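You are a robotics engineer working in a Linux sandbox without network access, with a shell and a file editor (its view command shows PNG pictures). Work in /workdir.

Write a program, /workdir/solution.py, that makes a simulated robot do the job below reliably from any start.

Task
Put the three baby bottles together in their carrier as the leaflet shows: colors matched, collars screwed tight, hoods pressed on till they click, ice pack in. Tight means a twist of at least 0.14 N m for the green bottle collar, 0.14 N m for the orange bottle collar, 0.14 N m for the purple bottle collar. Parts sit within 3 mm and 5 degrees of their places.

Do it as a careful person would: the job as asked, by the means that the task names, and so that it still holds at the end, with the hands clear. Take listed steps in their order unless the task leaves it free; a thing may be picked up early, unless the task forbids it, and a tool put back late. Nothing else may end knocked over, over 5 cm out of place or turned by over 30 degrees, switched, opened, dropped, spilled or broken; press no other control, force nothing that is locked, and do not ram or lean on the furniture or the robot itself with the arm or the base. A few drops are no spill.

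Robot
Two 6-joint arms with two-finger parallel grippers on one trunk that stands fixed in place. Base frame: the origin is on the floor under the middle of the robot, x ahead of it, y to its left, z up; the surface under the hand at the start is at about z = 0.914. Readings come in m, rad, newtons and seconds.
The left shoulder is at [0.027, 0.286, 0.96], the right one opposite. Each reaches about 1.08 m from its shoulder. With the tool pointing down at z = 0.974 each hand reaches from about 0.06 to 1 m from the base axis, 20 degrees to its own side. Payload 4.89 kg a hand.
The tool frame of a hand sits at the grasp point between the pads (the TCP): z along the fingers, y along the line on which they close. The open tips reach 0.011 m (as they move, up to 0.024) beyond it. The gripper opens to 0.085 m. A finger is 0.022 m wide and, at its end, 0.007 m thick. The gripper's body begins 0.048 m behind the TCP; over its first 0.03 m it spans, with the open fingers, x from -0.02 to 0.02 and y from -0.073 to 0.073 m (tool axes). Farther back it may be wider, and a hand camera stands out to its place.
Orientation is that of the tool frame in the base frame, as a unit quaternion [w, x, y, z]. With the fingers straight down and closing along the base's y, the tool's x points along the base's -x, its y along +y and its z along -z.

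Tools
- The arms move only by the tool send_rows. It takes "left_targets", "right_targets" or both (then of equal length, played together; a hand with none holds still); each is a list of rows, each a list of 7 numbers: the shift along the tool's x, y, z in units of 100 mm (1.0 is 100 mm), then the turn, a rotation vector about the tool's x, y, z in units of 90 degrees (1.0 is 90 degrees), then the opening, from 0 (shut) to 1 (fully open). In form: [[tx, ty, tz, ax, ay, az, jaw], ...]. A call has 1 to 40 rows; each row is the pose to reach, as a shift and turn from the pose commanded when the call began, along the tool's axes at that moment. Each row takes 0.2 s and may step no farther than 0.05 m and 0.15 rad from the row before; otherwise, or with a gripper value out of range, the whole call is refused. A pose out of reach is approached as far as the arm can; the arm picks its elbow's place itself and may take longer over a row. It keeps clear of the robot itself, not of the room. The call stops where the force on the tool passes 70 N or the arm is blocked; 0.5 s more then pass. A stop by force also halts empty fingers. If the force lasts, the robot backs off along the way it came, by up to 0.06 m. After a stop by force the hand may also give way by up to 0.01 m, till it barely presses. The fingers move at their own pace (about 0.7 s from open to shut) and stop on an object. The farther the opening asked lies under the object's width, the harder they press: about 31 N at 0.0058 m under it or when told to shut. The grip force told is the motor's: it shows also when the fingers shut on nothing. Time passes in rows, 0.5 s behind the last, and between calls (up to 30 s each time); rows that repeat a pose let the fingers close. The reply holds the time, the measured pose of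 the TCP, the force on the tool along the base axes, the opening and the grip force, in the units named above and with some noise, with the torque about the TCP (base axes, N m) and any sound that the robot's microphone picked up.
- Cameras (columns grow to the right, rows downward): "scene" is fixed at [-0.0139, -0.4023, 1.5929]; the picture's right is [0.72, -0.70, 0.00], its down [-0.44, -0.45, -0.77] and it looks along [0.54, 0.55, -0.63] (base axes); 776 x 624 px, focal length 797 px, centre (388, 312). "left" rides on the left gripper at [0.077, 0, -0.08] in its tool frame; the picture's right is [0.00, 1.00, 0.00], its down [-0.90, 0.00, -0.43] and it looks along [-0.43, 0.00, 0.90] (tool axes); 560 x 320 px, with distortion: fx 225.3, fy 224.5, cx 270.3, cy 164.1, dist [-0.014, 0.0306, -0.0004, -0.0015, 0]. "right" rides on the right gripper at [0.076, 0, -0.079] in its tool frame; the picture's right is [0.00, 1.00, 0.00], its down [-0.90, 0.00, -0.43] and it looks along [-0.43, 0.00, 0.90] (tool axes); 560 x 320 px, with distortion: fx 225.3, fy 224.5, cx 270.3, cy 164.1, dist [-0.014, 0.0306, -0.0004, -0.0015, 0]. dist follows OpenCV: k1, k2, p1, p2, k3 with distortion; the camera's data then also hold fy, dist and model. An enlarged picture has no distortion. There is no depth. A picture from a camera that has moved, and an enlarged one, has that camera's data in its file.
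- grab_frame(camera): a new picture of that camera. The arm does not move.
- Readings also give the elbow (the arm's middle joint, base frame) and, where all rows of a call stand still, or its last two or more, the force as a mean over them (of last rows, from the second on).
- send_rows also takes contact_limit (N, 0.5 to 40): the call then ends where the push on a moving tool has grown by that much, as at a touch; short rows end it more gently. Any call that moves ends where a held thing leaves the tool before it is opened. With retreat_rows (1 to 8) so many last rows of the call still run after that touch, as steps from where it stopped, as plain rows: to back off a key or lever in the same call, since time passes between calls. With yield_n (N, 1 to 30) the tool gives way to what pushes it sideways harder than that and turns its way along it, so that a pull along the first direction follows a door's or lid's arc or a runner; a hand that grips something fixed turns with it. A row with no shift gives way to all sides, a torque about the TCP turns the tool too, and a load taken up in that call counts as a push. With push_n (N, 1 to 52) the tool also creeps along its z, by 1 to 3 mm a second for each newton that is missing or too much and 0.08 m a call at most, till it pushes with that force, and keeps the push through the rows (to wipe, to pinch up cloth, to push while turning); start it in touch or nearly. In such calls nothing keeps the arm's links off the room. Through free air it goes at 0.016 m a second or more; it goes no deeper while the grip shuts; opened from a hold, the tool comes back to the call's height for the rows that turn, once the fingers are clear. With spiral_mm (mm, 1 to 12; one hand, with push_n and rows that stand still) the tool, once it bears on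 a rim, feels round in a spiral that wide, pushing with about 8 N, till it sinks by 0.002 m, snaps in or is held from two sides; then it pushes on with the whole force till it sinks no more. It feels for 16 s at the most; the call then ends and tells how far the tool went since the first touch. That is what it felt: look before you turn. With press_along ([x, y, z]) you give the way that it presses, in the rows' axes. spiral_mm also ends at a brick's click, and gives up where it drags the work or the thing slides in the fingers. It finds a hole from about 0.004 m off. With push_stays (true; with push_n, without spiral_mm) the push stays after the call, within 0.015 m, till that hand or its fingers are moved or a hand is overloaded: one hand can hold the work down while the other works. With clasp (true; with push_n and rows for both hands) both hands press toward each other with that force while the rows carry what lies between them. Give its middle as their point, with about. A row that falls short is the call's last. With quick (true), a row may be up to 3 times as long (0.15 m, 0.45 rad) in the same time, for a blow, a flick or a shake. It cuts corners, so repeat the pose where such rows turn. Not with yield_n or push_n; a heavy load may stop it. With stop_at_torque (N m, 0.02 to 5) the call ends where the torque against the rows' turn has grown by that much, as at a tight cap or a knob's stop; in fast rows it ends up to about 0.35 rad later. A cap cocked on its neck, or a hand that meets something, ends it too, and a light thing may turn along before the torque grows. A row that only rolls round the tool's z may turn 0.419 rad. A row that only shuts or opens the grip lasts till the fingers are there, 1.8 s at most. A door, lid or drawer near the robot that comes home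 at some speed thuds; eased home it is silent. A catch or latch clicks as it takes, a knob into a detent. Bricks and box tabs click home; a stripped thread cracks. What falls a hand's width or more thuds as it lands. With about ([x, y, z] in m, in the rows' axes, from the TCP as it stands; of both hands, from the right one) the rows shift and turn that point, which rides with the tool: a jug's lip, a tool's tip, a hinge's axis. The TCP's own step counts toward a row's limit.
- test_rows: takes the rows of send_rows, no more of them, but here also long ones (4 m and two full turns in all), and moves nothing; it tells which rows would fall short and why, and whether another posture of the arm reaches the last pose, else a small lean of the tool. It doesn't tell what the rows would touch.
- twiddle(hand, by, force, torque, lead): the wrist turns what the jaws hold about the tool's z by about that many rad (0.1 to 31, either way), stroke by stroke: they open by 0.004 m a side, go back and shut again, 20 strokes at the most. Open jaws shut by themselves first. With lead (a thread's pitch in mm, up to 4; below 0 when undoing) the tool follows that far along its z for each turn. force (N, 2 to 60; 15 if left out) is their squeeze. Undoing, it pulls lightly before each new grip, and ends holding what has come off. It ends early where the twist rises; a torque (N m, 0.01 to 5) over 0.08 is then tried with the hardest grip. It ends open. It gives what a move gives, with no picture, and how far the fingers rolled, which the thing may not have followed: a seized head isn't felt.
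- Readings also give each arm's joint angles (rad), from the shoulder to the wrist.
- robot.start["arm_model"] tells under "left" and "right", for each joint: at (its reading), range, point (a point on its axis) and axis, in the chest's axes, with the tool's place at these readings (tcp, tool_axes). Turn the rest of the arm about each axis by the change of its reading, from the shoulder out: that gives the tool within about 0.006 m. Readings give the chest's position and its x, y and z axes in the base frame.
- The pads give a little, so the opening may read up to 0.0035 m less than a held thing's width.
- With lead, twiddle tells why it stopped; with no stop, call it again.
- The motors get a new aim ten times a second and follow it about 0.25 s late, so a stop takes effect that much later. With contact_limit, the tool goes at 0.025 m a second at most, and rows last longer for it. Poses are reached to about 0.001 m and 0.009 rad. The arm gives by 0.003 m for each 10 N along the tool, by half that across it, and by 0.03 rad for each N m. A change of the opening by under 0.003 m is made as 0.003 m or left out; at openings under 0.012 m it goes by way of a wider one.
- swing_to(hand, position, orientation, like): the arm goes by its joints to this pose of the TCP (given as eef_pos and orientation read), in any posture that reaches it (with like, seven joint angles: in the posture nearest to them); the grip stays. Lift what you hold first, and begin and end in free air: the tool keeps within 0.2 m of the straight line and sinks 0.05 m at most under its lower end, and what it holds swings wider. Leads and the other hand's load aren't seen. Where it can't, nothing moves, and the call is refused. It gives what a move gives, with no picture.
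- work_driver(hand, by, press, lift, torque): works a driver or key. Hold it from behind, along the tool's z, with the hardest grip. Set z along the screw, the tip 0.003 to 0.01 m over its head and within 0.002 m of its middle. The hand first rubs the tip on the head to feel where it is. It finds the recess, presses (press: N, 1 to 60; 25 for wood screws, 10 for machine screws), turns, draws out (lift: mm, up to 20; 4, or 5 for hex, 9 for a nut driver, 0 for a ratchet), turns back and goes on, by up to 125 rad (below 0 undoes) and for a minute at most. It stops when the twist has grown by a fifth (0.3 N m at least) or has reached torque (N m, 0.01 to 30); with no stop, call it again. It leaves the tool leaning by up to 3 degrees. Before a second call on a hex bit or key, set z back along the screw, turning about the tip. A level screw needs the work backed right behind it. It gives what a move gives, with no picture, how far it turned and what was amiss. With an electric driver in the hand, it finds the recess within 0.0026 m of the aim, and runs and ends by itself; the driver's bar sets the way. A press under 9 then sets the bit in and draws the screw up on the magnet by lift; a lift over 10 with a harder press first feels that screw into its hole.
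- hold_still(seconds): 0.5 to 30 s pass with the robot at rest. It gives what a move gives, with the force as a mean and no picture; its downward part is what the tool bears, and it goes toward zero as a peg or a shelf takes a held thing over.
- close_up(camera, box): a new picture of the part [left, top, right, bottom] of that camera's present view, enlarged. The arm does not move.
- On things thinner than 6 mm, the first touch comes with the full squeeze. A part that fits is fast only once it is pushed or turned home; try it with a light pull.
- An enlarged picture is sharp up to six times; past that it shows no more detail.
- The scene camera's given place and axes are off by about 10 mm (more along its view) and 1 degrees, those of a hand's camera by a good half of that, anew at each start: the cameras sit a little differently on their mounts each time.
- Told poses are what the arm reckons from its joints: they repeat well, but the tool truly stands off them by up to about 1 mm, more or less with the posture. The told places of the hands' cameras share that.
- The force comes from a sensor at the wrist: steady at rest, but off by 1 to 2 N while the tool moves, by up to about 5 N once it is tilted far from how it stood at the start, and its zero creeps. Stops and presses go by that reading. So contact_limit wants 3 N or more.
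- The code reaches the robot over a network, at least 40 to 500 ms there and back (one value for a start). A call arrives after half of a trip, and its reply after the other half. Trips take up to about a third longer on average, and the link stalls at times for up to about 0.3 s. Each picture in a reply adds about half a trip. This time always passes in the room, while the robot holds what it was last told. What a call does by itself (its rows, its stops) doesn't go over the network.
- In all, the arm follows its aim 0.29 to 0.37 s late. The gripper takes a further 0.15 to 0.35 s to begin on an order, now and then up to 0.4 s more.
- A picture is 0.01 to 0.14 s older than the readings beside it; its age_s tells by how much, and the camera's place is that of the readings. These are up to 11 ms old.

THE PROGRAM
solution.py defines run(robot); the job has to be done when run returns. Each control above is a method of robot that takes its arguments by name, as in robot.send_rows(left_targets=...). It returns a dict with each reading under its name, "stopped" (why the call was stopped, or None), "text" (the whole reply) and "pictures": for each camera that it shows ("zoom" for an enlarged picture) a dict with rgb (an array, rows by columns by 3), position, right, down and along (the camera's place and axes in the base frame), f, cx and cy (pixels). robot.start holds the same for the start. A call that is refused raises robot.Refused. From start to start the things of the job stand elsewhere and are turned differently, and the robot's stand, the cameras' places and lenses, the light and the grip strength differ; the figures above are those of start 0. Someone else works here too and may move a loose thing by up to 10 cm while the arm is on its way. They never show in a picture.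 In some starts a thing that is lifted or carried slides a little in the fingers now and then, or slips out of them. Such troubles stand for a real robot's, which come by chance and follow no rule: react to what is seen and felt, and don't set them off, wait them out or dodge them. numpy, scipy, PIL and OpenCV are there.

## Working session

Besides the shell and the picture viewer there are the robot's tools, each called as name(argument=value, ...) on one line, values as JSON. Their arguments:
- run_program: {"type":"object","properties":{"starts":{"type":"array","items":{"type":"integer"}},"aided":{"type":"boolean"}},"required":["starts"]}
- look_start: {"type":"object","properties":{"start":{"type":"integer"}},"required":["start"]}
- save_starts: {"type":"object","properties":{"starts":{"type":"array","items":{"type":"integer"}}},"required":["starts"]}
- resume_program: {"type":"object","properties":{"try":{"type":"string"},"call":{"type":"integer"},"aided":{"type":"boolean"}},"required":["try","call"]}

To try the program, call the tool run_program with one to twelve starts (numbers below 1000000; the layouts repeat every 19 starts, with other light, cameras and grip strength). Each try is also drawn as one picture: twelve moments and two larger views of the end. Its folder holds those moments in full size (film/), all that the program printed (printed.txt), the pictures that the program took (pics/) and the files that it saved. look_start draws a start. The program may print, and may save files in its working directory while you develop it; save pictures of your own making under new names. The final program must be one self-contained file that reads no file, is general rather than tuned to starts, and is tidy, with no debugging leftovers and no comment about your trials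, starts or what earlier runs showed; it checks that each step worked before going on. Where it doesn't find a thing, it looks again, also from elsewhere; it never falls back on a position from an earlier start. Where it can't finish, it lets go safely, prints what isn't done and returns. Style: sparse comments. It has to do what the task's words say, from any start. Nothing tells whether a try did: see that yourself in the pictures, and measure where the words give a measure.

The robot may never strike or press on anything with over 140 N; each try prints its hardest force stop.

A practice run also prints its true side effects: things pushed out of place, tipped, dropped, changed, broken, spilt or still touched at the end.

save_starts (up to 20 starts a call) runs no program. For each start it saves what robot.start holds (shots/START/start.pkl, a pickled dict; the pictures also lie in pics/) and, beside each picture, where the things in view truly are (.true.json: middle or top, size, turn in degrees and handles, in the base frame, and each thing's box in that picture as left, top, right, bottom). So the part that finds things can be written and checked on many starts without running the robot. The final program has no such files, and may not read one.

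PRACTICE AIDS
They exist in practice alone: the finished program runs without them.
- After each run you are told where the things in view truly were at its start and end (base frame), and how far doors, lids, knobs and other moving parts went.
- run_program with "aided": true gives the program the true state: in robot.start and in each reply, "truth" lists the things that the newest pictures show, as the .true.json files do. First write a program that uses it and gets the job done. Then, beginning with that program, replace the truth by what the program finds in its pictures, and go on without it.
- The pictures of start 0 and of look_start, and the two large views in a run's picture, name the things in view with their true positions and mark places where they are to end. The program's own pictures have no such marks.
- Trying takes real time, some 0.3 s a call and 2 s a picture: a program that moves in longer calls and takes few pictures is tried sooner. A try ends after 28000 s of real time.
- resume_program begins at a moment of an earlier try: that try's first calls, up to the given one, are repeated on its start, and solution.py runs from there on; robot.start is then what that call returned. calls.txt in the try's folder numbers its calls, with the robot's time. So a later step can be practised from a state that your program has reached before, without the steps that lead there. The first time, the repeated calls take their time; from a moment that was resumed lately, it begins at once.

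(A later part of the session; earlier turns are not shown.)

View /tmp/check0.png

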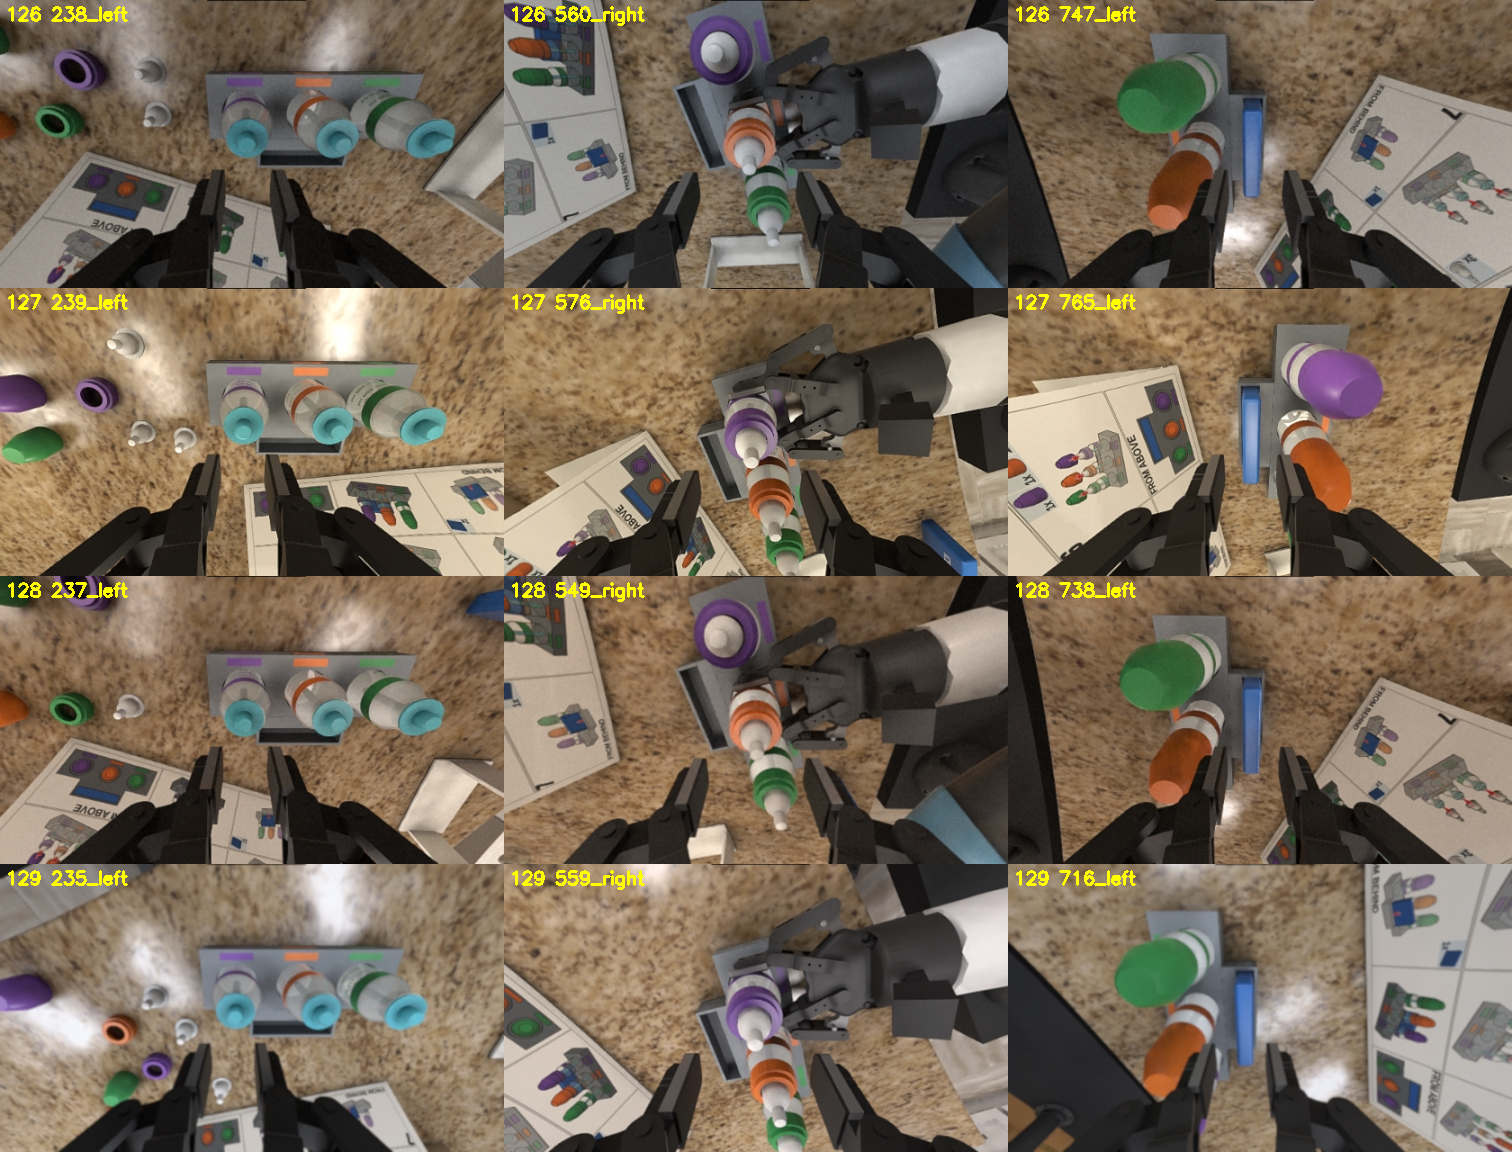

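View /tmp/check1.png

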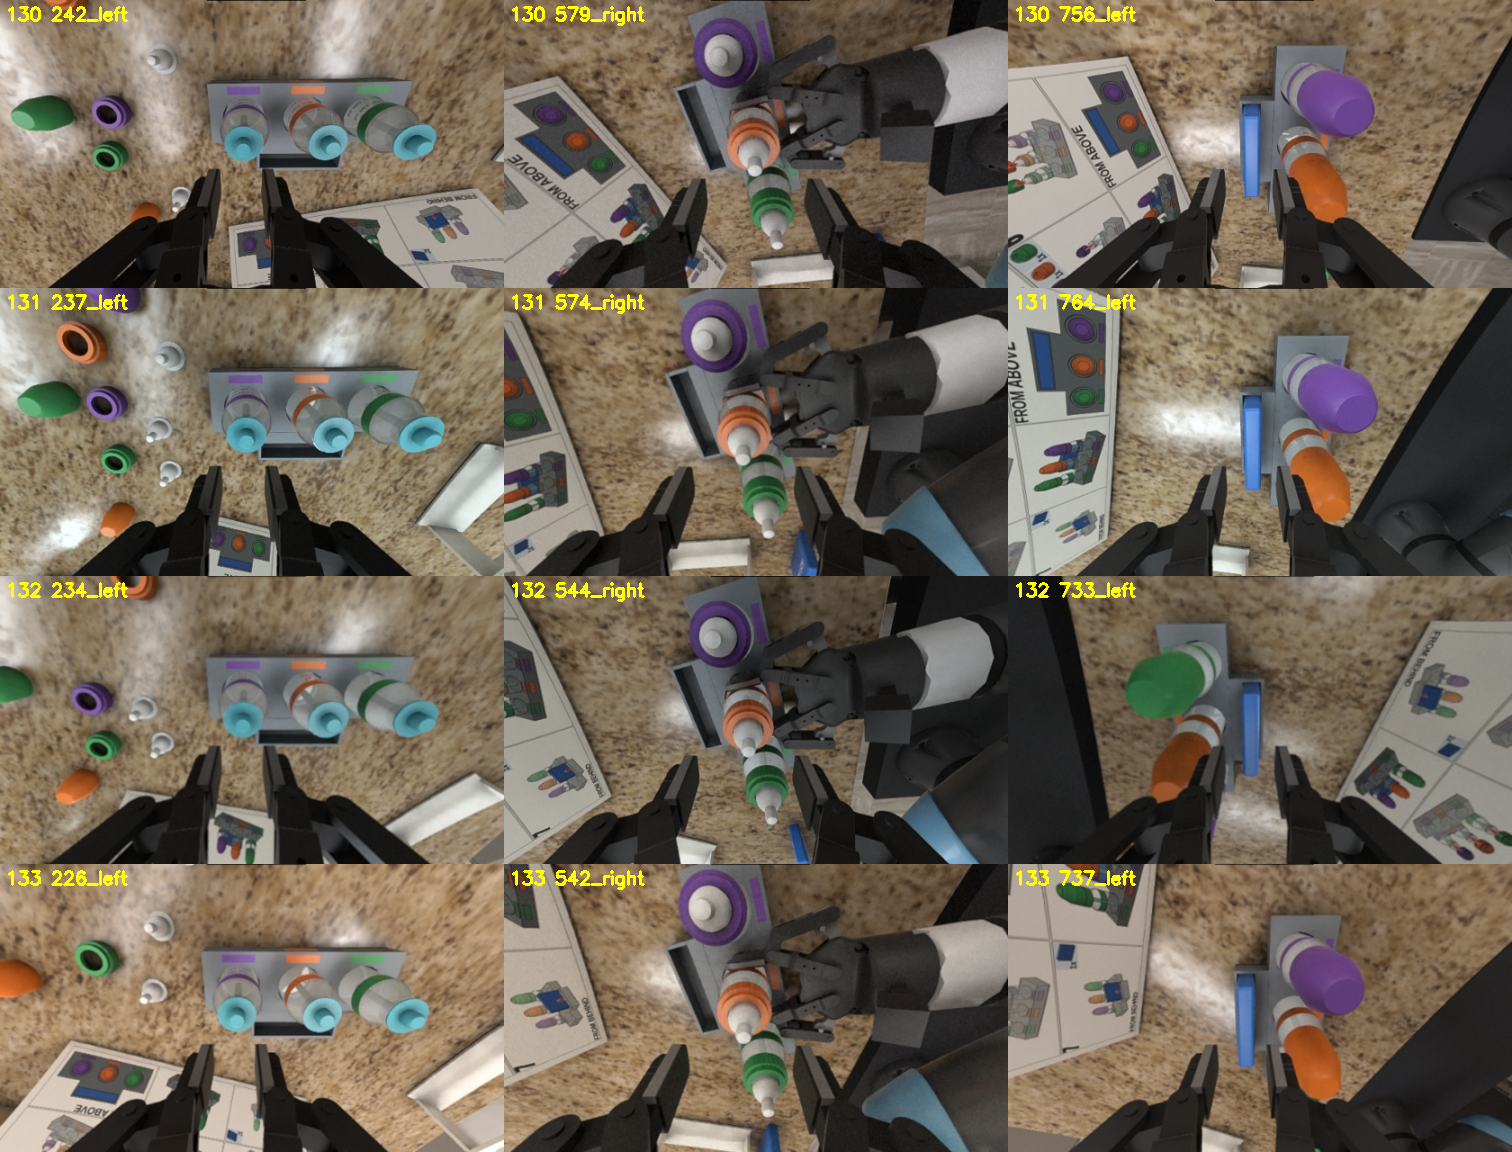

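View /tmp/check2.png

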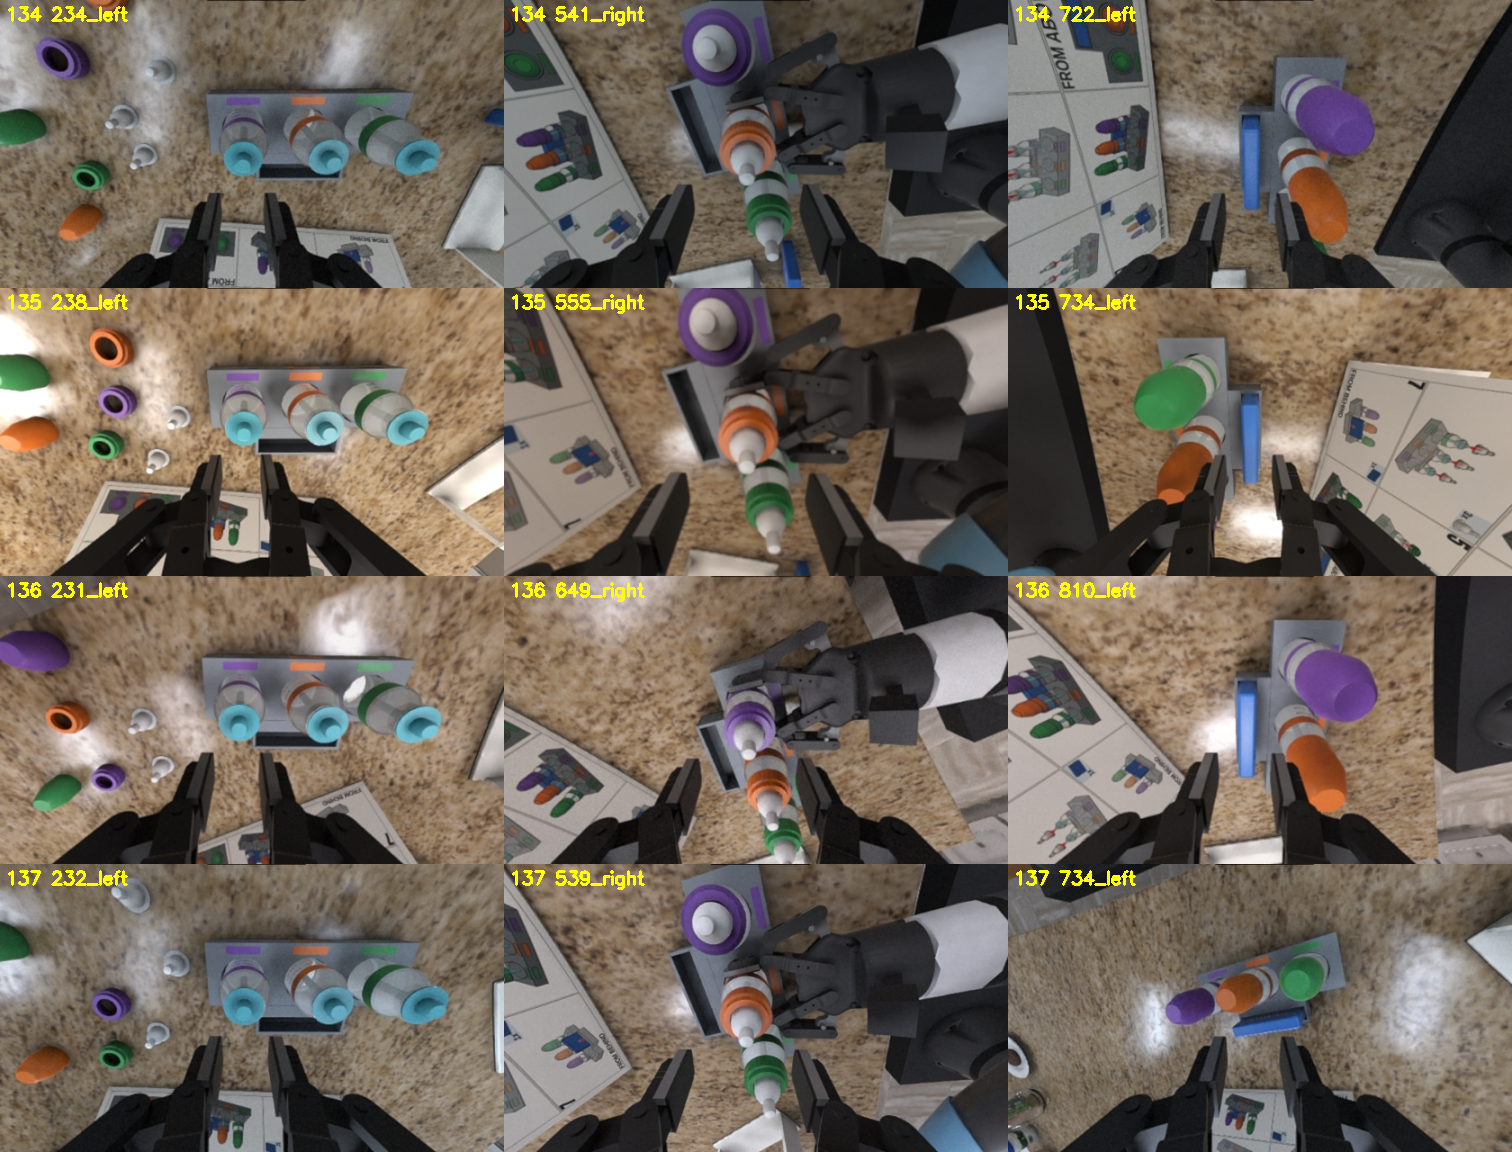

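run_program(starts=[138,139,140,141,142,143,144,1001,20002,300003,404040,987654])

```text
start 138: the program ran to its end; ended at 1158 s after 687 calls; force stops 0; side effects: none; picture: runs/031_start138/film.png
truly, at the start (base frame, m): bottle carrier middle [0.529, 0.182, 0.932], turned -73.0 degrees; green travel bottle middle [0.513, 0.374, 0.969], turned -80.0 degrees; vent tube middle [0.534, 0.489, 0.977], turned -56.0 degrees; bottle nipple middle [0.461, 0.002, 0.934], turned -87.0 degrees; orange travel bottle middle [0.666, 0.319, 0.969], turned -88.0 degrees; vent tube middle [0.579, 0.52, 0.977], turned -56.0 degrees; bottle nipple middle [0.523, -0.007, 0.934], turned -106.0 degrees; purple travel bottle middle [0.391, 0.394, 0.969], turned -127.0 degrees; vent tube middle [0.625, 0.551, 0.977], turned -56.0 degrees; bottle nipple middle [0.666, -0.002, 0.934], turned -115.0 degrees; ice pack middle [0.399, 0.565, 0.951], turned -74.0 degrees; green bottle collar middle [0.623, -0.088, 0.924], turned -87.0 degrees; green bottle hood middle [0.522, -0.177, 0.937], turned -111.0 degrees; orange bottle collar middle [0.358, -0.008, 0.924], turned -104.0 degrees; orange bottle hood middle [0.662, -0.189, 0.937], turned -95.0 degrees; purple bottle collar middle [0.543, -0.099, 0.924], turned -69.0 degrees
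truly, at the end (base frame, m): bottle carrier middle [0.529, 0.182, 0.932], turned -73.0 degrees; green travel bottle middle [0.491, 0.254, 0.975], turned -114.0 degrees; vent tube middle [0.536, 0.104, 0.994], turned -51.0 degrees; orange travel bottle middle [0.513, 0.179, 0.975], turned -132.0 degrees; vent tube middle [0.513, 0.179, 0.994], turned -55.0 degrees; purple travel bottle middle [0.536, 0.104, 0.975], turned -123.0 degrees; vent tube middle [0.491, 0.254, 0.994], turned -46.0 degrees; ice pack middle [0.573, 0.196, 0.957], turned -73.0 degrees; green bottle collar middle [0.491, 0.254, 1.03], turned -67.0 degrees; green bottle hood middle [0.491, 0.254, 1.058], turned -94.0 degrees; orange bottle collar middle [0.513, 0.179, 1.03], turned -130.0 degrees; orange bottle hood middle [0.513, 0.179, 1.058], turned -78.0 degrees; purple bottle collar middle [0.536, 0.104, 1.03], turned -47.0 degrees; purple bottle hood middle [0.536, 0.104, 1.058], turned -94.0 degrees; vent drying stand middle [0.579, 0.52, 0.963], turned -56.0 degrees

start 139: the program ran to its end; ended at 1145 s after 668 calls; force stops 0; side effects: none; picture: runs/031_start139/film.png
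truly, at the start (base frame, m): bottle carrier middle [0.584, 0.177, 0.932], turned -76.0 degrees; green travel bottle middle [0.546, 0.423, 0.969], turned -75.0 degrees; vent tube middle [0.559, 0.516, 0.977], turned -89.0 degrees; bottle nipple middle [0.473, -0.036, 0.934], turned -84.0 degrees; orange travel bottle middle [0.647, 0.382, 0.969], turned -108.0 degrees; vent tube middle [0.614, 0.517, 0.977], turned -89.0 degrees; bottle nipple middle [0.532, -0.004, 0.934], turned -98.0 degrees; purple travel bottle middle [0.44, 0.356, 0.969], turned -114.0 degrees; vent tube middle [0.669, 0.518, 0.977], turned -89.0 degrees; bottle nipple middle [0.626, -0.006, 0.934], turned -86.0 degrees; ice pack middle [0.363, 0.394, 0.951], turned -93.0 degrees; green bottle collar middle [0.601, -0.074, 0.924], turned -69.0 degrees; green bottle hood middle [0.515, -0.157, 0.937], turned -95.0 degrees; orange bottle collar middle [0.376, -0.047, 0.924], turned -80.0 degrees; orange bottle hood middle [0.682, -0.116, 0.937], turned -125.0 degrees; purple bottle collar middle [0.444, -0.096, 0.924], turned -87.0 degrees
truly, at the end (base frame, m): bottle carrier middle [0.584, 0.177, 0.932], turned -76.0 degrees; green travel bottle middle [0.549, 0.249, 0.975], turned -138.0 degrees; vent tube middle [0.566, 0.172, 0.994], turned -84.0 degrees; orange travel bottle middle [0.566, 0.172, 0.975], turned -147.0 degrees; vent tube middle [0.587, 0.097, 0.994], turned -94.0 degrees; purple travel bottle middle [0.586, 0.098, 0.975], turned -120.0 degrees; ice pack middle [0.628, 0.188, 0.957], turned -76.0 degrees; orange bottle collar middle [0.566, 0.172, 1.03], turned -111.0 degrees; orange bottle hood middle [0.566, 0.172, 1.058], turned -111.0 degrees; purple bottle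 collar middle [0.586, 0.098, 1.03], turned -81.0 degrees; purple bottle hood middle [0.586, 0.098, 1.058], turned -102.0 degrees; vent drying stand middle [0.614, 0.517, 0.963], turned -89.0 degrees

start 140: the program ran to its end; ended at 1136 s after 710 calls; force stops 0; side effects: none; picture: runs/031_start140/film.png
truly, at the start (base frame, m): bottle carrier middle [0.57, 0.163, 0.932], turned -96.0 degrees; green travel bottle middle [0.533, 0.364, 0.969], turned -95.0 degrees; vent tube middle [0.524, 0.494, 0.977], turned -58.0 degrees; bottle nipple middle [0.412, 0.003, 0.934], turned -108.0 degrees; orange travel bottle middle [0.627, 0.381, 0.969], turned -83.0 degrees; vent tube middle [0.571, 0.523, 0.977], turned -58.0 degrees; bottle nipple middle [0.529, -0.007, 0.934], turned -105.0 degrees; purple travel bottle middle [0.418, 0.285, 0.969], turned -66.0 degrees; vent tube middle [0.617, 0.553, 0.977], turned -58.0 degrees; bottle nipple middle [0.546, -0.071, 0.934], turned -100.0 degrees; ice pack middle [0.376, 0.529, 0.951], turned -69.0 degrees; green bottle collar middle [0.605, -0.102, 0.924], turned -89.0 degrees; green bottle hood middle [0.535, -0.161, 0.937], turned -69.0 degrees; orange bottle collar middle [0.339, -0.051, 0.924], turned -80.0 degrees; orange bottle hood middle [0.645, -0.194, 0.937], turned -95.0 degrees; purple bottle collar middle [0.455, -0.082, 0.924], turned -106.0 degrees
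truly, at the end (base frame, m): bottle carrier middle [0.57, 0.163, 0.932], turned -96.0 degrees; green travel bottle middle [0.56, 0.243, 0.975], turned -59.0 degrees; vent tube middle [0.545, 0.088, 0.994], turned -69.0 degrees; orange travel bottle middle [0.552, 0.166, 0.975], turned -53.0 degrees; vent tube middle [0.552, 0.167, 0.994], turned -73.0 degrees; purple travel bottle middle [0.544, 0.089, 0.975], turned -81.0 degrees; ice pack middle [0.616, 0.159, 0.957], turned -96.0 degrees; green bottle collar middle [0.56, 0.243, 1.03], turned -90.0 degrees; green bottle hood middle [0.56, 0.243, 1.058], turned -80.0 degrees; orange bottle collar middle [0.552, 0.166, 1.03], turned -57.0 degrees; orange bottle hood middle [0.552, 0.166, 1.058], turned -56.0 degrees; purple bottle collar middle [0.544, 0.089, 1.03], turned -123.0 degrees; purple bottle hood middle [0.544, 0.089, 1.058], turned -101.0 degrees; vent drying stand middle [0.571, 0.523, 0.963], turned -58.0 degrees

start 141: the program ran to its end; ended at 1136 s after 670 calls; force stops 0; side effects: none; picture: runs/031_start141/film.png
truly, at the start (base frame, m): bottle carrier middle [0.501, 0.156, 0.932], turned -77.0 degrees; green travel bottle middle [0.556, 0.395, 0.969], turned -108.0 degrees; vent tube middle [0.494, 0.54, 0.977], turned -85.0 degrees; bottle nipple middle [0.346, 0.058, 0.934], turned -71.0 degrees; orange travel bottle middle [0.639, 0.325, 0.969], turned -80.0 degrees; vent tube middle [0.548, 0.544, 0.977], turned -85.0 degrees; bottle nipple middle [0.529, -0.019, 0.934], turned -104.0 degrees; purple travel bottle middle [0.391, 0.393, 0.969], turned -68.0 degrees; vent tube middle [0.603, 0.549, 0.977], turned -85.0 degrees; bottle nipple middle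 [0.597, -0.02, 0.934], turned -100.0 degrees; ice pack middle [0.413, 0.518, 0.951], turned -75.0 degrees; green bottle collar middle [0.638, -0.091, 0.924], turned -60.0 degrees; green bottle hood middle [0.543, -0.198, 0.937], turned -110.0 degrees; orange bottle collar middle [0.449, -0.124, 0.924], turned -116.0 degrees; orange bottle hood middle [0.628, -0.195, 0.937], turned -70.0 degrees; purple bottle collar middle [0.529, -0.118, 0.924], turned -76.0 degrees
truly, at the end (base frame, m): bottle carrier middle [0.501, 0.156, 0.932], turned -77.0 degrees; green travel bottle middle [0.468, 0.229, 0.975], turned -149.0 degrees; vent tube middle [0.501, 0.075, 0.994], turned -85.0 degrees; orange travel bottle middle [0.485, 0.152, 0.975], turned -128.0 degrees; vent tube middle [0.484, 0.153, 0.994], turned -88.0 degrees; purple travel bottle middle [0.502, 0.075, 0.975], turned -70.0 degrees; ice pack middle [0.545, 0.166, 0.957], turned -77.0 degrees; green bottle collar middle [0.468, 0.229, 1.03], turned -44.0 degrees; green bottle hood middle [0.468, 0.229, 1.058], turned -96.0 degrees; orange bottle collar middle [0.485, 0.152, 1.03], turned -110.0 degrees; orange bottle hood middle [0.485, 0.152, 1.058], turned -58.0 degrees; purple bottle collar middle [0.502, 0.075, 1.03], turned -38.0 degrees; purple bottle hood middle [0.502, 0.075, 1.058], turned -149.0 degrees; vent drying stand middle [0.548, 0.544, 0.963], turned -85.0 degrees

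start 142: the program ran to its end; ended at 1172 s after 722 calls; force stops 0; side effects: none; picture: runs/031_start142/film.png
truly, at the start (base frame, m): bottle carrier middle [0.536, 0.18, 0.932], turned -111.0 degrees; green travel bottle middle [0.516, 0.411, 0.969], turned -89.0 degrees; vent tube middle [0.623, 0.545, 0.977], turned -121.0 degrees; bottle nipple middle [0.342, 0.101, 0.934], turned -105.0 degrees; orange travel bottle middle [0.586, 0.378, 0.969], turned -95.0 degrees; vent tube middle [0.67, 0.517, 0.977], turned -121.0 degrees; bottle nipple middle [0.448, -0.043, 0.934], turned -102.0 degrees; purple travel bottle middle [0.372, 0.252, 0.969], turned -54.0 degrees; vent tube middle [0.718, 0.488, 0.977], turned -121.0 degrees; bottle nipple middle [0.578, -0.013, 0.934], turned -75.0 degrees; ice pack middle [0.517, 0.531, 0.951], turned -89.0 degrees; green bottle collar middle [0.629, -0.084, 0.924], turned -102.0 degrees; green bottle hood middle [0.528, -0.161, 0.937], turned -91.0 degrees; orange bottle collar middle [0.377, -0.018, 0.924], turned -107.0 degrees; orange bottle hood middle [0.638, -0.2, 0.937], turned -96.0 degrees; purple bottle collar middle [0.511, -0.09, 0.924], turned -75.0 degrees
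truly, at the end (base frame, m): bottle carrier middle [0.536, 0.18, 0.932], turned -111.0 degrees; green travel bottle middle [0.547, 0.261, 0.975], turned -162.0 degrees; orange travel bottle middle [0.521, 0.187, 0.975], turned -80.0 degrees; vent tube middle [0.521, 0.186, 0.994], turned -154.0 degrees; purple travel bottle middle [0.492, 0.115, 0.975], turned -84.0 degrees; vent tube middle [0.492, 0.115, 0.994], turned -153.0 degrees; ice pack middle [0.579, 0.164, 0.957], turned -111.0 degrees; green bottle collar middle [0.547, 0.261, 1.03], turned -123.0 degrees; green bottle hood middle [0.547, 0.261, 1.058], turned -113.0 degrees; orange bottle collar middle [0.521, 0.187, 1.03], turned -137.0 degrees; orange bottle hood middle [0.521, 0.187, 1.058], turned -119.0 degrees; purple bottle collar middle [0.492, 0.115, 1.03], turned -164.0 degrees; purple bottle hood middle [0.492, 0.115, 1.058], turned -87.0 degrees
purple collar: stopped in row 5 (right hand): the held thing left the tool; the commanded pose is now the measured one

start 143: the program ran to its end; ended at 1240 s after 757 calls; force stops 0; side effects: none; picture: runs/031_start143/film.png
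truly, at the start (base frame, m): bottle carrier middle [0.509, 0.168, 0.932], turned -107.0 degrees; green travel bottle middle [0.526, 0.378, 0.969], turned -86.0 degrees; vent tube middle [0.575, 0.499, 0.977], turned -81.0 degrees; bottle nipple middle [0.455, -0.004, 0.934], turned -98.0 degrees; orange travel bottle middle [0.647, 0.396, 0.969], turned -55.0 degrees; vent tube middle [0.63, 0.507, 0.977], turned -81.0 degrees; bottle nipple middle [0.549, -0.002, 0.934], turned -97.0 degrees; purple travel bottle middle [0.375, 0.387, 0.969], turned -81.0 degrees; vent tube middle [0.684, 0.515, 0.977], turned -81.0 degrees; bottle nipple middle [0.637, -0.019, 0.934], turned -80.0 degrees; ice pack middle [0.465, 0.537, 0.951], turned -79.0 degrees; green bottle collar middle [0.617, -0.092, 0.924], turned -69.0 degrees; green bottle hood middle [0.535, -0.193, 0.937], turned -104.0 degrees; orange bottle collar middle [0.382, -0.011, 0.924], turned -93.0 degrees; orange bottle hood middle [0.714, -0.177, 0.937], turned -96.0 degrees; purple bottle collar middle [0.483, -0.08, 0.924], turned -62.0 degrees
truly, at the end (base frame, m): bottle carrier middle [0.51, 0.168, 0.932], turned -107.0 degrees; green travel bottle middle [0.516, 0.247, 0.975], turned -76.0 degrees; vent tube middle [0.492, 0.173, 0.994], turned -109.0 degrees; orange travel bottle middle [0.492, 0.173, 0.975], turned -42.0 degrees; vent tube middle [0.47, 0.099, 0.994], turned -114.0 degrees; purple travel bottle middle [0.47, 0.099, 0.975], turned -109.0 degrees; ice pack middle [0.553, 0.155, 0.957], turned -107.0 degrees; green bottle collar middle [0.516, 0.247, 1.03], turned -93.0 degrees; green bottle hood middle [0.516, 0.248, 1.059], turned -122.0 degrees; orange bottle collar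 middle [0.492, 0.173, 1.03], turned -119.0 degrees; orange bottle hood middle [0.492, 0.173, 1.058], turned -114.0 degrees; purple bottle collar middle [0.47, 0.099, 1.03], turned -81.0 degrees; purple bottle hood middle [0.47, 0.099, 1.058], turned -122.0 degrees; vent drying stand middle [0.63, 0.507, 0.963], turned -81.0 degrees

start 144: the program ran to its end; ended at 1208 s after 674 calls; force stops 0; side effects: none; picture: runs/031_start144/film.png
truly, at the start (base frame, m): bottle carrier middle [0.488, 0.202, 0.932], turned -94.0 degrees; green travel bottle middle [0.647, 0.297, 0.969], turned -109.0 degrees; vent tube middle [0.49, 0.495, 0.977], turned -78.0 degrees; bottle nipple middle [0.397, 0.006, 0.934], turned -98.0 degrees; orange travel bottle middle [0.624, 0.374, 0.969], turned -89.0 degrees; vent tube middle [0.543, 0.506, 0.977], turned -78.0 degrees; bottle nipple middle [0.534, 0.001, 0.934], turned -126.0 degrees; purple travel bottle middle [0.4, 0.422, 0.969], turned -100.0 degrees; vent tube middle [0.597, 0.517, 0.977], turned -78.0 degrees; bottle nipple middle [0.636, 0.002, 0.934], turned -111.0 degrees; ice pack middle [0.405, 0.56, 0.951], turned -83.0 degrees; green bottle collar middle [0.636, -0.113, 0.924], turned -69.0 degrees; green bottle hood middle [0.545, -0.224, 0.937], turned -93.0 degrees; orange bottle collar middle [0.435, -0.092, 0.924], turned -97.0 degrees; orange bottle hood middle [0.649, -0.205, 0.937], turned -126.0 degrees; purple bottle collar middle [0.531, -0.119, 0.924], turned -77.0 degrees
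truly, at the end (base frame, m): bottle carrier middle [0.488, 0.202, 0.932], turned -94.0 degrees; green travel bottle middle [0.479, 0.279, 0.975], turned -170.0 degrees; vent tube middle [0.464, 0.125, 0.994], turned -102.0 degrees; orange travel bottle middle [0.472, 0.202, 0.975], turned -118.0 degrees; vent tube middle [0.473, 0.202, 0.994], turned -94.0 degrees; purple travel bottle middle [0.465, 0.124, 0.975], turned -124.0 degrees; ice pack middle [0.533, 0.199, 0.957], turned -95.0 degrees; green bottle collar middle [0.479, 0.279, 1.03], turned -74.0 degrees; green bottle hood middle [0.479, 0.279, 1.058], turned -105.0 degrees; orange bottle collar middle [0.472, 0.202, 1.03], turned -102.0 degrees; orange bottle hood middle [0.472, 0.202, 1.058], turned -131.0 degrees; purple bottle collar middle [0.465, 0.124, 1.03], turned -90.0 degrees; purple bottle hood middle [0.465, 0.124, 1.058], turned -117.0 degrees; vent drying stand middle [0.543, 0.506, 0.963], turned -78.0 degrees
truly, parts that move: serving drawer slides from 0 (shut) to 430 (open) mm: 0 at the start, 0 to 0 on the way, 0 at the end

start 1001: the program ran to its end; ended at 1098 s after 697 calls; force stops 0; side effects: none; picture: runs/031_start1001/film.png
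truly, at the start (base frame, m): bottle carrier middle [0.56, 0.172, 0.932], turned -105.0 degrees; green travel bottle middle [0.418, 0.312, 0.969], turned -90.0 degrees; vent tube middle [0.504, 0.491, 0.977], turned -84.0 degrees; bottle nipple middle [0.428, -0.022, 0.934], turned -78.0 degrees; orange travel bottle middle [0.601, 0.384, 0.969], turned -79.0 degrees; vent tube middle [0.558, 0.496, 0.977], turned -84.0 degrees; bottle nipple middle [0.543, -0.059, 0.934], turned -99.0 degrees; purple travel bottle middle [0.477, 0.39, 0.969], turned -114.0 degrees; vent tube middle [0.613, 0.502, 0.977], turned -84.0 degrees; bottle nipple middle [0.568, -0.002, 0.934], turned -81.0 degrees; ice pack middle [0.365, 0.517, 0.951], turned -98.0 degrees; green bottle collar middle [0.697, -0.015, 0.924], turned -118.0 degrees; green bottle hood middle [0.521, -0.209, 0.937], turned -111.0 degrees; orange bottle collar middle [0.34, 0.025, 0.924], turned -101.0 degrees; orange bottle hood middle [0.714, -0.171, 0.937], turned -69.0 degrees; purple bottle collar middle [0.476, -0.09, 0.924], turned -125.0 degrees
truly, at the end (base frame, m): bottle carrier middle [0.56, 0.172, 0.932], turned -105.0 degrees; green travel bottle middle [0.562, 0.253, 0.975], turned -84.0 degrees; vent tube middle [0.524, 0.101, 0.994], turned -118.0 degrees; orange travel bottle middle [0.543, 0.176, 0.975], turned -56.0 degrees; vent tube middle [0.543, 0.176, 0.994], turned -106.0 degrees; purple travel bottle middle [0.524, 0.101, 0.975], turned -148.0 degrees; vent tube middle [0.562, 0.253, 0.994], turned -149.0 degrees; ice pack middle [0.603, 0.161, 0.957], turned -105.0 degrees; green bottle collar middle [0.562, 0.253, 1.03], turned -149.0 degrees; green bottle hood middle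 [0.562, 0.253, 1.058], turned -126.0 degrees; orange bottle collar middle [0.543, 0.176, 1.03], turned -113.0 degrees; orange bottle hood middle [0.543, 0.176, 1.058], turned -84.0 degrees; purple bottle collar middle [0.524, 0.101, 1.03], turned -148.0 degrees; purple bottle hood middle [0.524, 0.101, 1.058], turned -99.0 degrees; vent drying stand middle [0.558, 0.496, 0.963], turned -84.0 degrees
orange vent: stopped in row 5 (left hand): the held thing left the tool; the commanded pose is now the measured one

start 20002: the program ran to its end; ended at 1249 s after 699 calls; force stops 0; side effects: none; picture: runs/031_start20002/film.png
truly, at the start (base frame, m): bottle carrier middle [0.537, 0.2, 0.932], turned -74.0 degrees; green travel bottle middle [0.535, 0.398, 0.969], turned -76.0 degrees; vent tube middle [0.594, 0.512, 0.977], turned -75.0 degrees; bottle nipple middle [0.342, 0.076, 0.934], turned -117.0 degrees; orange travel bottle middle [0.678, 0.393, 0.969], turned -65.0 degrees; vent tube middle [0.647, 0.526, 0.977], turned -75.0 degrees; bottle nipple middle [0.419, 0.008, 0.934], turned -84.0 degrees; purple travel bottle middle [0.447, 0.407, 0.969], turned -118.0 degrees; vent tube middle [0.7, 0.54, 0.977], turned -75.0 degrees; bottle nipple middle [0.619, -0.027, 0.934], turned -96.0 degrees; ice pack middle [0.377, 0.401, 0.951], turned -88.0 degrees; green bottle collar middle [0.644, -0.101, 0.924], turned -68.0 degrees; green bottle hood middle [0.511, -0.161, 0.937], turned -86.0 degrees; orange bottle collar middle [0.354, -0.006, 0.924], turned -113.0 degrees; orange bottle hood middle [0.668, -0.187, 0.937], turned -114.0 degrees; purple bottle collar middle [0.486, -0.078, 0.924], turned -81.0 degrees
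truly, at the end (base frame, m): bottle carrier middle [0.536, 0.2, 0.932], turned -74.0 degrees; green travel bottle middle [0.499, 0.272, 0.975], turned -115.0 degrees; vent tube middle [0.541, 0.122, 0.994], turned -75.0 degrees; orange travel bottle middle [0.521, 0.195, 0.975], turned -114.0 degrees; vent tube middle [0.52, 0.195, 0.994], turned -74.0 degrees; purple travel bottle middle [0.541, 0.121, 0.975], turned -118.0 degrees; vent tube middle [0.499, 0.272, 0.994], turned -59.0 degrees; ice pack middle [0.578, 0.213, 0.957], turned -74.0 degrees; green bottle collar middle [0.499, 0.272, 1.03], turned -38.0 degrees; green bottle hood middle [0.499, 0.272, 1.058], turned -70.0 degrees; orange bottle collar middle [0.521, 0.195, 1.03], turned -106.0 degrees; orange bottle hood middle [0.521, 0.195, 1.058], turned -142.0 degrees; purple bottle collar middle [0.541, 0.121, 1.03], turned -57.0 degrees; purple bottle hood middle [0.541, 0.121, 1.058], turned -71.0 degrees

start 300003: the program ran to its end; ended at 1230 s after 701 calls; force stops 0; side effects: none; picture: runs/031_start300003/film.png
truly, at the start (base frame, m): bottle carrier middle [0.567, 0.202, 0.932], turned -80.0 degrees; green travel bottle middle [0.537, 0.398, 0.969], turned -90.0 degrees; vent tube middle [0.509, 0.486, 0.977], turned -92.0 degrees; bottle nipple middle [0.406, -0.005, 0.934], turned -54.0 degrees; orange travel bottle middle [0.698, 0.385, 0.969], turned -102.0 degrees; vent tube middle [0.564, 0.484, 0.977], turned -92.0 degrees; bottle nipple middle [0.542, -0.001, 0.934], turned -88.0 degrees; purple travel bottle middle [0.43, 0.313, 0.969], turned -105.0 degrees; vent tube middle [0.619, 0.482, 0.977], turned -92.0 degrees; bottle nipple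 middle [0.597, 0.008, 0.934], turned -85.0 degrees; ice pack middle [0.405, 0.544, 0.951], turned -78.0 degrees; green bottle collar middle [0.627, -0.118, 0.924], turned -102.0 degrees; green bottle hood middle [0.538, -0.179, 0.937], turned -113.0 degrees; orange bottle collar middle [0.34, -0.054, 0.924], turned -100.0 degrees; orange bottle hood middle [0.65, -0.206, 0.937], turned -83.0 degrees; purple bottle collar middle [0.556, -0.081, 0.924], turned -87.0 degrees
truly, at the end (base frame, m): bottle carrier middle [0.568, 0.201, 0.932], turned -80.0 degrees; green travel bottle middle [0.539, 0.276, 0.975], turned -77.0 degrees; vent tube middle [0.564, 0.121, 0.994], turned -103.0 degrees; orange travel bottle middle [0.552, 0.199, 0.975], turned -148.0 degrees; vent tube middle [0.551, 0.199, 0.994], turned -91.0 degrees; purple travel bottle middle [0.564, 0.122, 0.975], turned -106.0 degrees; vent tube middle [0.539, 0.276, 0.994], turned -94.0 degrees; ice pack middle [0.612, 0.209, 0.957], turned -80.0 degrees; green bottle collar middle [0.539, 0.276, 1.03], turned -94.0 degrees; green bottle hood middle [0.539, 0.276, 1.058], turned -102.0 degrees; orange bottle collar middle [0.552, 0.199, 1.03], turned -89.0 degrees; orange bottle hood middle [0.552, 0.199, 1.058], turned -117.0 degrees; purple bottle collar middle [0.564, 0.122, 1.03], turned -80.0 degrees; purple bottle hood middle [0.564, 0.122, 1.058], turned -147.0 degrees; vent drying stand middle [0.564, 0.484, 0.963], turned -92.0 degrees

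start 404040: the program ran to its end; ended at 1299 s after 690 calls; force stops 0; side effects: none; picture: runs/031_start404040/film.png
truly, at the start (base frame, m): bottle carrier middle [0.529, 0.182, 0.932], turned -73.0 degrees; green travel bottle middle [0.513, 0.374, 0.969], turned -80.0 degrees; vent tube middle [0.534, 0.49, 0.977], turned -56.0 degrees; bottle nipple middle [0.461, 0.002, 0.934], turned -87.0 degrees; orange travel bottle middle [0.666, 0.319, 0.969], turned -88.0 degrees; vent tube middle [0.579, 0.52, 0.977], turned -56.0 degrees; bottle nipple middle [0.523, -0.007, 0.934], turned -106.0 degrees; purple travel bottle middle [0.391, 0.394, 0.969], turned -127.0 degrees; vent tube middle [0.625, 0.551, 0.977], turned -56.0 degrees; bottle nipple middle [0.666, -0.002, 0.934], turned -115.0 degrees; ice pack middle [0.399, 0.565, 0.951], turned -74.0 degrees; green bottle collar middle [0.623, -0.088, 0.924], turned -87.0 degrees; green bottle hood middle [0.523, -0.177, 0.937], turned -111.0 degrees; orange bottle collar middle [0.358, -0.007, 0.924], turned -104.0 degrees; orange bottle hood middle [0.662, -0.189, 0.937], turned -95.0 degrees; purple bottle collar middle [0.543, -0.099, 0.924], turned -69.0 degrees
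truly, at the end (base frame, m): bottle carrier middle [0.529, 0.183, 0.932], turned -73.0 degrees; green travel bottle middle [0.492, 0.251, 0.975], turned -121.0 degrees; vent tube middle [0.536, 0.103, 0.994], turned -49.0 degrees; orange travel bottle middle [0.514, 0.177, 0.975], turned -122.0 degrees; vent tube middle [0.514, 0.176, 0.994], turned -41.0 degrees; purple travel bottle middle [0.536, 0.103, 0.975], turned -122.0 degrees; vent tube middle [0.492, 0.252, 0.994], turned -50.0 degrees; ice pack middle [0.572, 0.197, 0.957], turned -73.0 degrees; green bottle collar middle [0.492, 0.251, 1.03], turned -74.0 degrees; green bottle hood middle [0.492, 0.251, 1.058], turned -94.0 degrees; orange bottle collar middle [0.514, 0.177, 1.03], turned -53.0 degrees; orange bottle hood middle [0.514, 0.177, 1.058], turned -78.0 degrees; purple bottle collar middle [0.536, 0.103, 1.03], turned -84.0 degrees; purple bottle hood middle [0.536, 0.103, 1.058], turned -95.0 degrees; vent drying stand middle [0.579, 0.52, 0.963], turned -56.0 degrees

start 987654: the program ran to its end; ended at 1208 s after 673 calls; force stops 0; side effects: none; picture: runs/031_start987654/film.png
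truly, at the start (base frame, m): bottle carrier middle [0.493, 0.161, 0.932], turned -113.0 degrees; green travel bottle middle [0.507, 0.402, 0.969], turned -73.0 degrees; vent tube middle [0.619, 0.519, 0.977], turned -110.0 degrees; bottle nipple middle [0.427, -0.025, 0.934], turned -106.0 degrees; orange travel bottle middle [0.711, 0.325, 0.969], turned -68.0 degrees; vent tube middle [0.67, 0.501, 0.977], turned -110.0 degrees; bottle nipple middle [0.493, -0.011, 0.934], turned -82.0 degrees; purple travel bottle middle [0.377, 0.405, 0.969], turned -129.0 degrees; vent tube middle [0.722, 0.482, 0.977], turned -110.0 degrees; bottle nipple middle [0.623, -0.011, 0.934], turned -85.0 degrees; ice pack middle [0.46, 0.535, 0.951], turned -87.0 degrees; green bottle collar middle [0.631, -0.076, 0.924], turned -90.0 degrees; green bottle hood middle [0.545, -0.164, 0.937], turned -91.0 degrees; orange bottle collar middle [0.451, -0.102, 0.924], turned -60.0 degrees; orange bottle hood middle [0.607, -0.222, 0.937], turned -95.0 degrees; purple bottle collar middle [0.535, -0.089, 0.924], turned -102.0 degrees
truly, at the end (base frame, m): bottle carrier middle [0.493, 0.161, 0.932], turned -113.0 degrees; green travel bottle middle [0.508, 0.241, 0.975], turned -63.0 degrees; orange travel bottle middle [0.477, 0.168, 0.975], turned -67.0 degrees; vent tube middle [0.449, 0.096, 0.994], turned -142.0 degrees; purple travel bottle middle [0.449, 0.096, 0.975], turned -163.0 degrees; vent tube middle [0.477, 0.168, 0.994], turned -154.0 degrees; ice pack middle [0.535, 0.143, 0.957], turned -113.0 degrees; green bottle collar middle [0.508, 0.241, 1.03], turned -117.0 degrees; green bottle hood middle [0.508, 0.241, 1.058], turned -114.0 degrees; orange bottle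 collar middle [0.477, 0.168, 1.03], turned -84.0 degrees; orange bottle hood middle [0.477, 0.168, 1.058], turned -117.0 degrees; purple bottle collar middle [0.449, 0.096, 1.03], turned -84.0 degrees; purple bottle hood middle [0.449, 0.096, 1.058], turned -52.0 degrees
```

```bash
cd /workdir; python dev/check.py 031 '{"139":[0.584,0.177],"142":[0.536,0.18],"143":[0.509,0.168],"1001":[0.56,0.172],"138":[0.529,0.182],"140":[0.57,0.163],"141":[0.501,0.156],"144":[0.488,0.202],"20002":[0.537,0.2],"300003":[0.567,0.202],"404040":[0.529,0.182],"987654":[0.493,0.161]}'; cmp solution.py runs/031_start139/solution.py && cmp solution.py runs/030_start126/solution.py && echo same
```

```text
same
```

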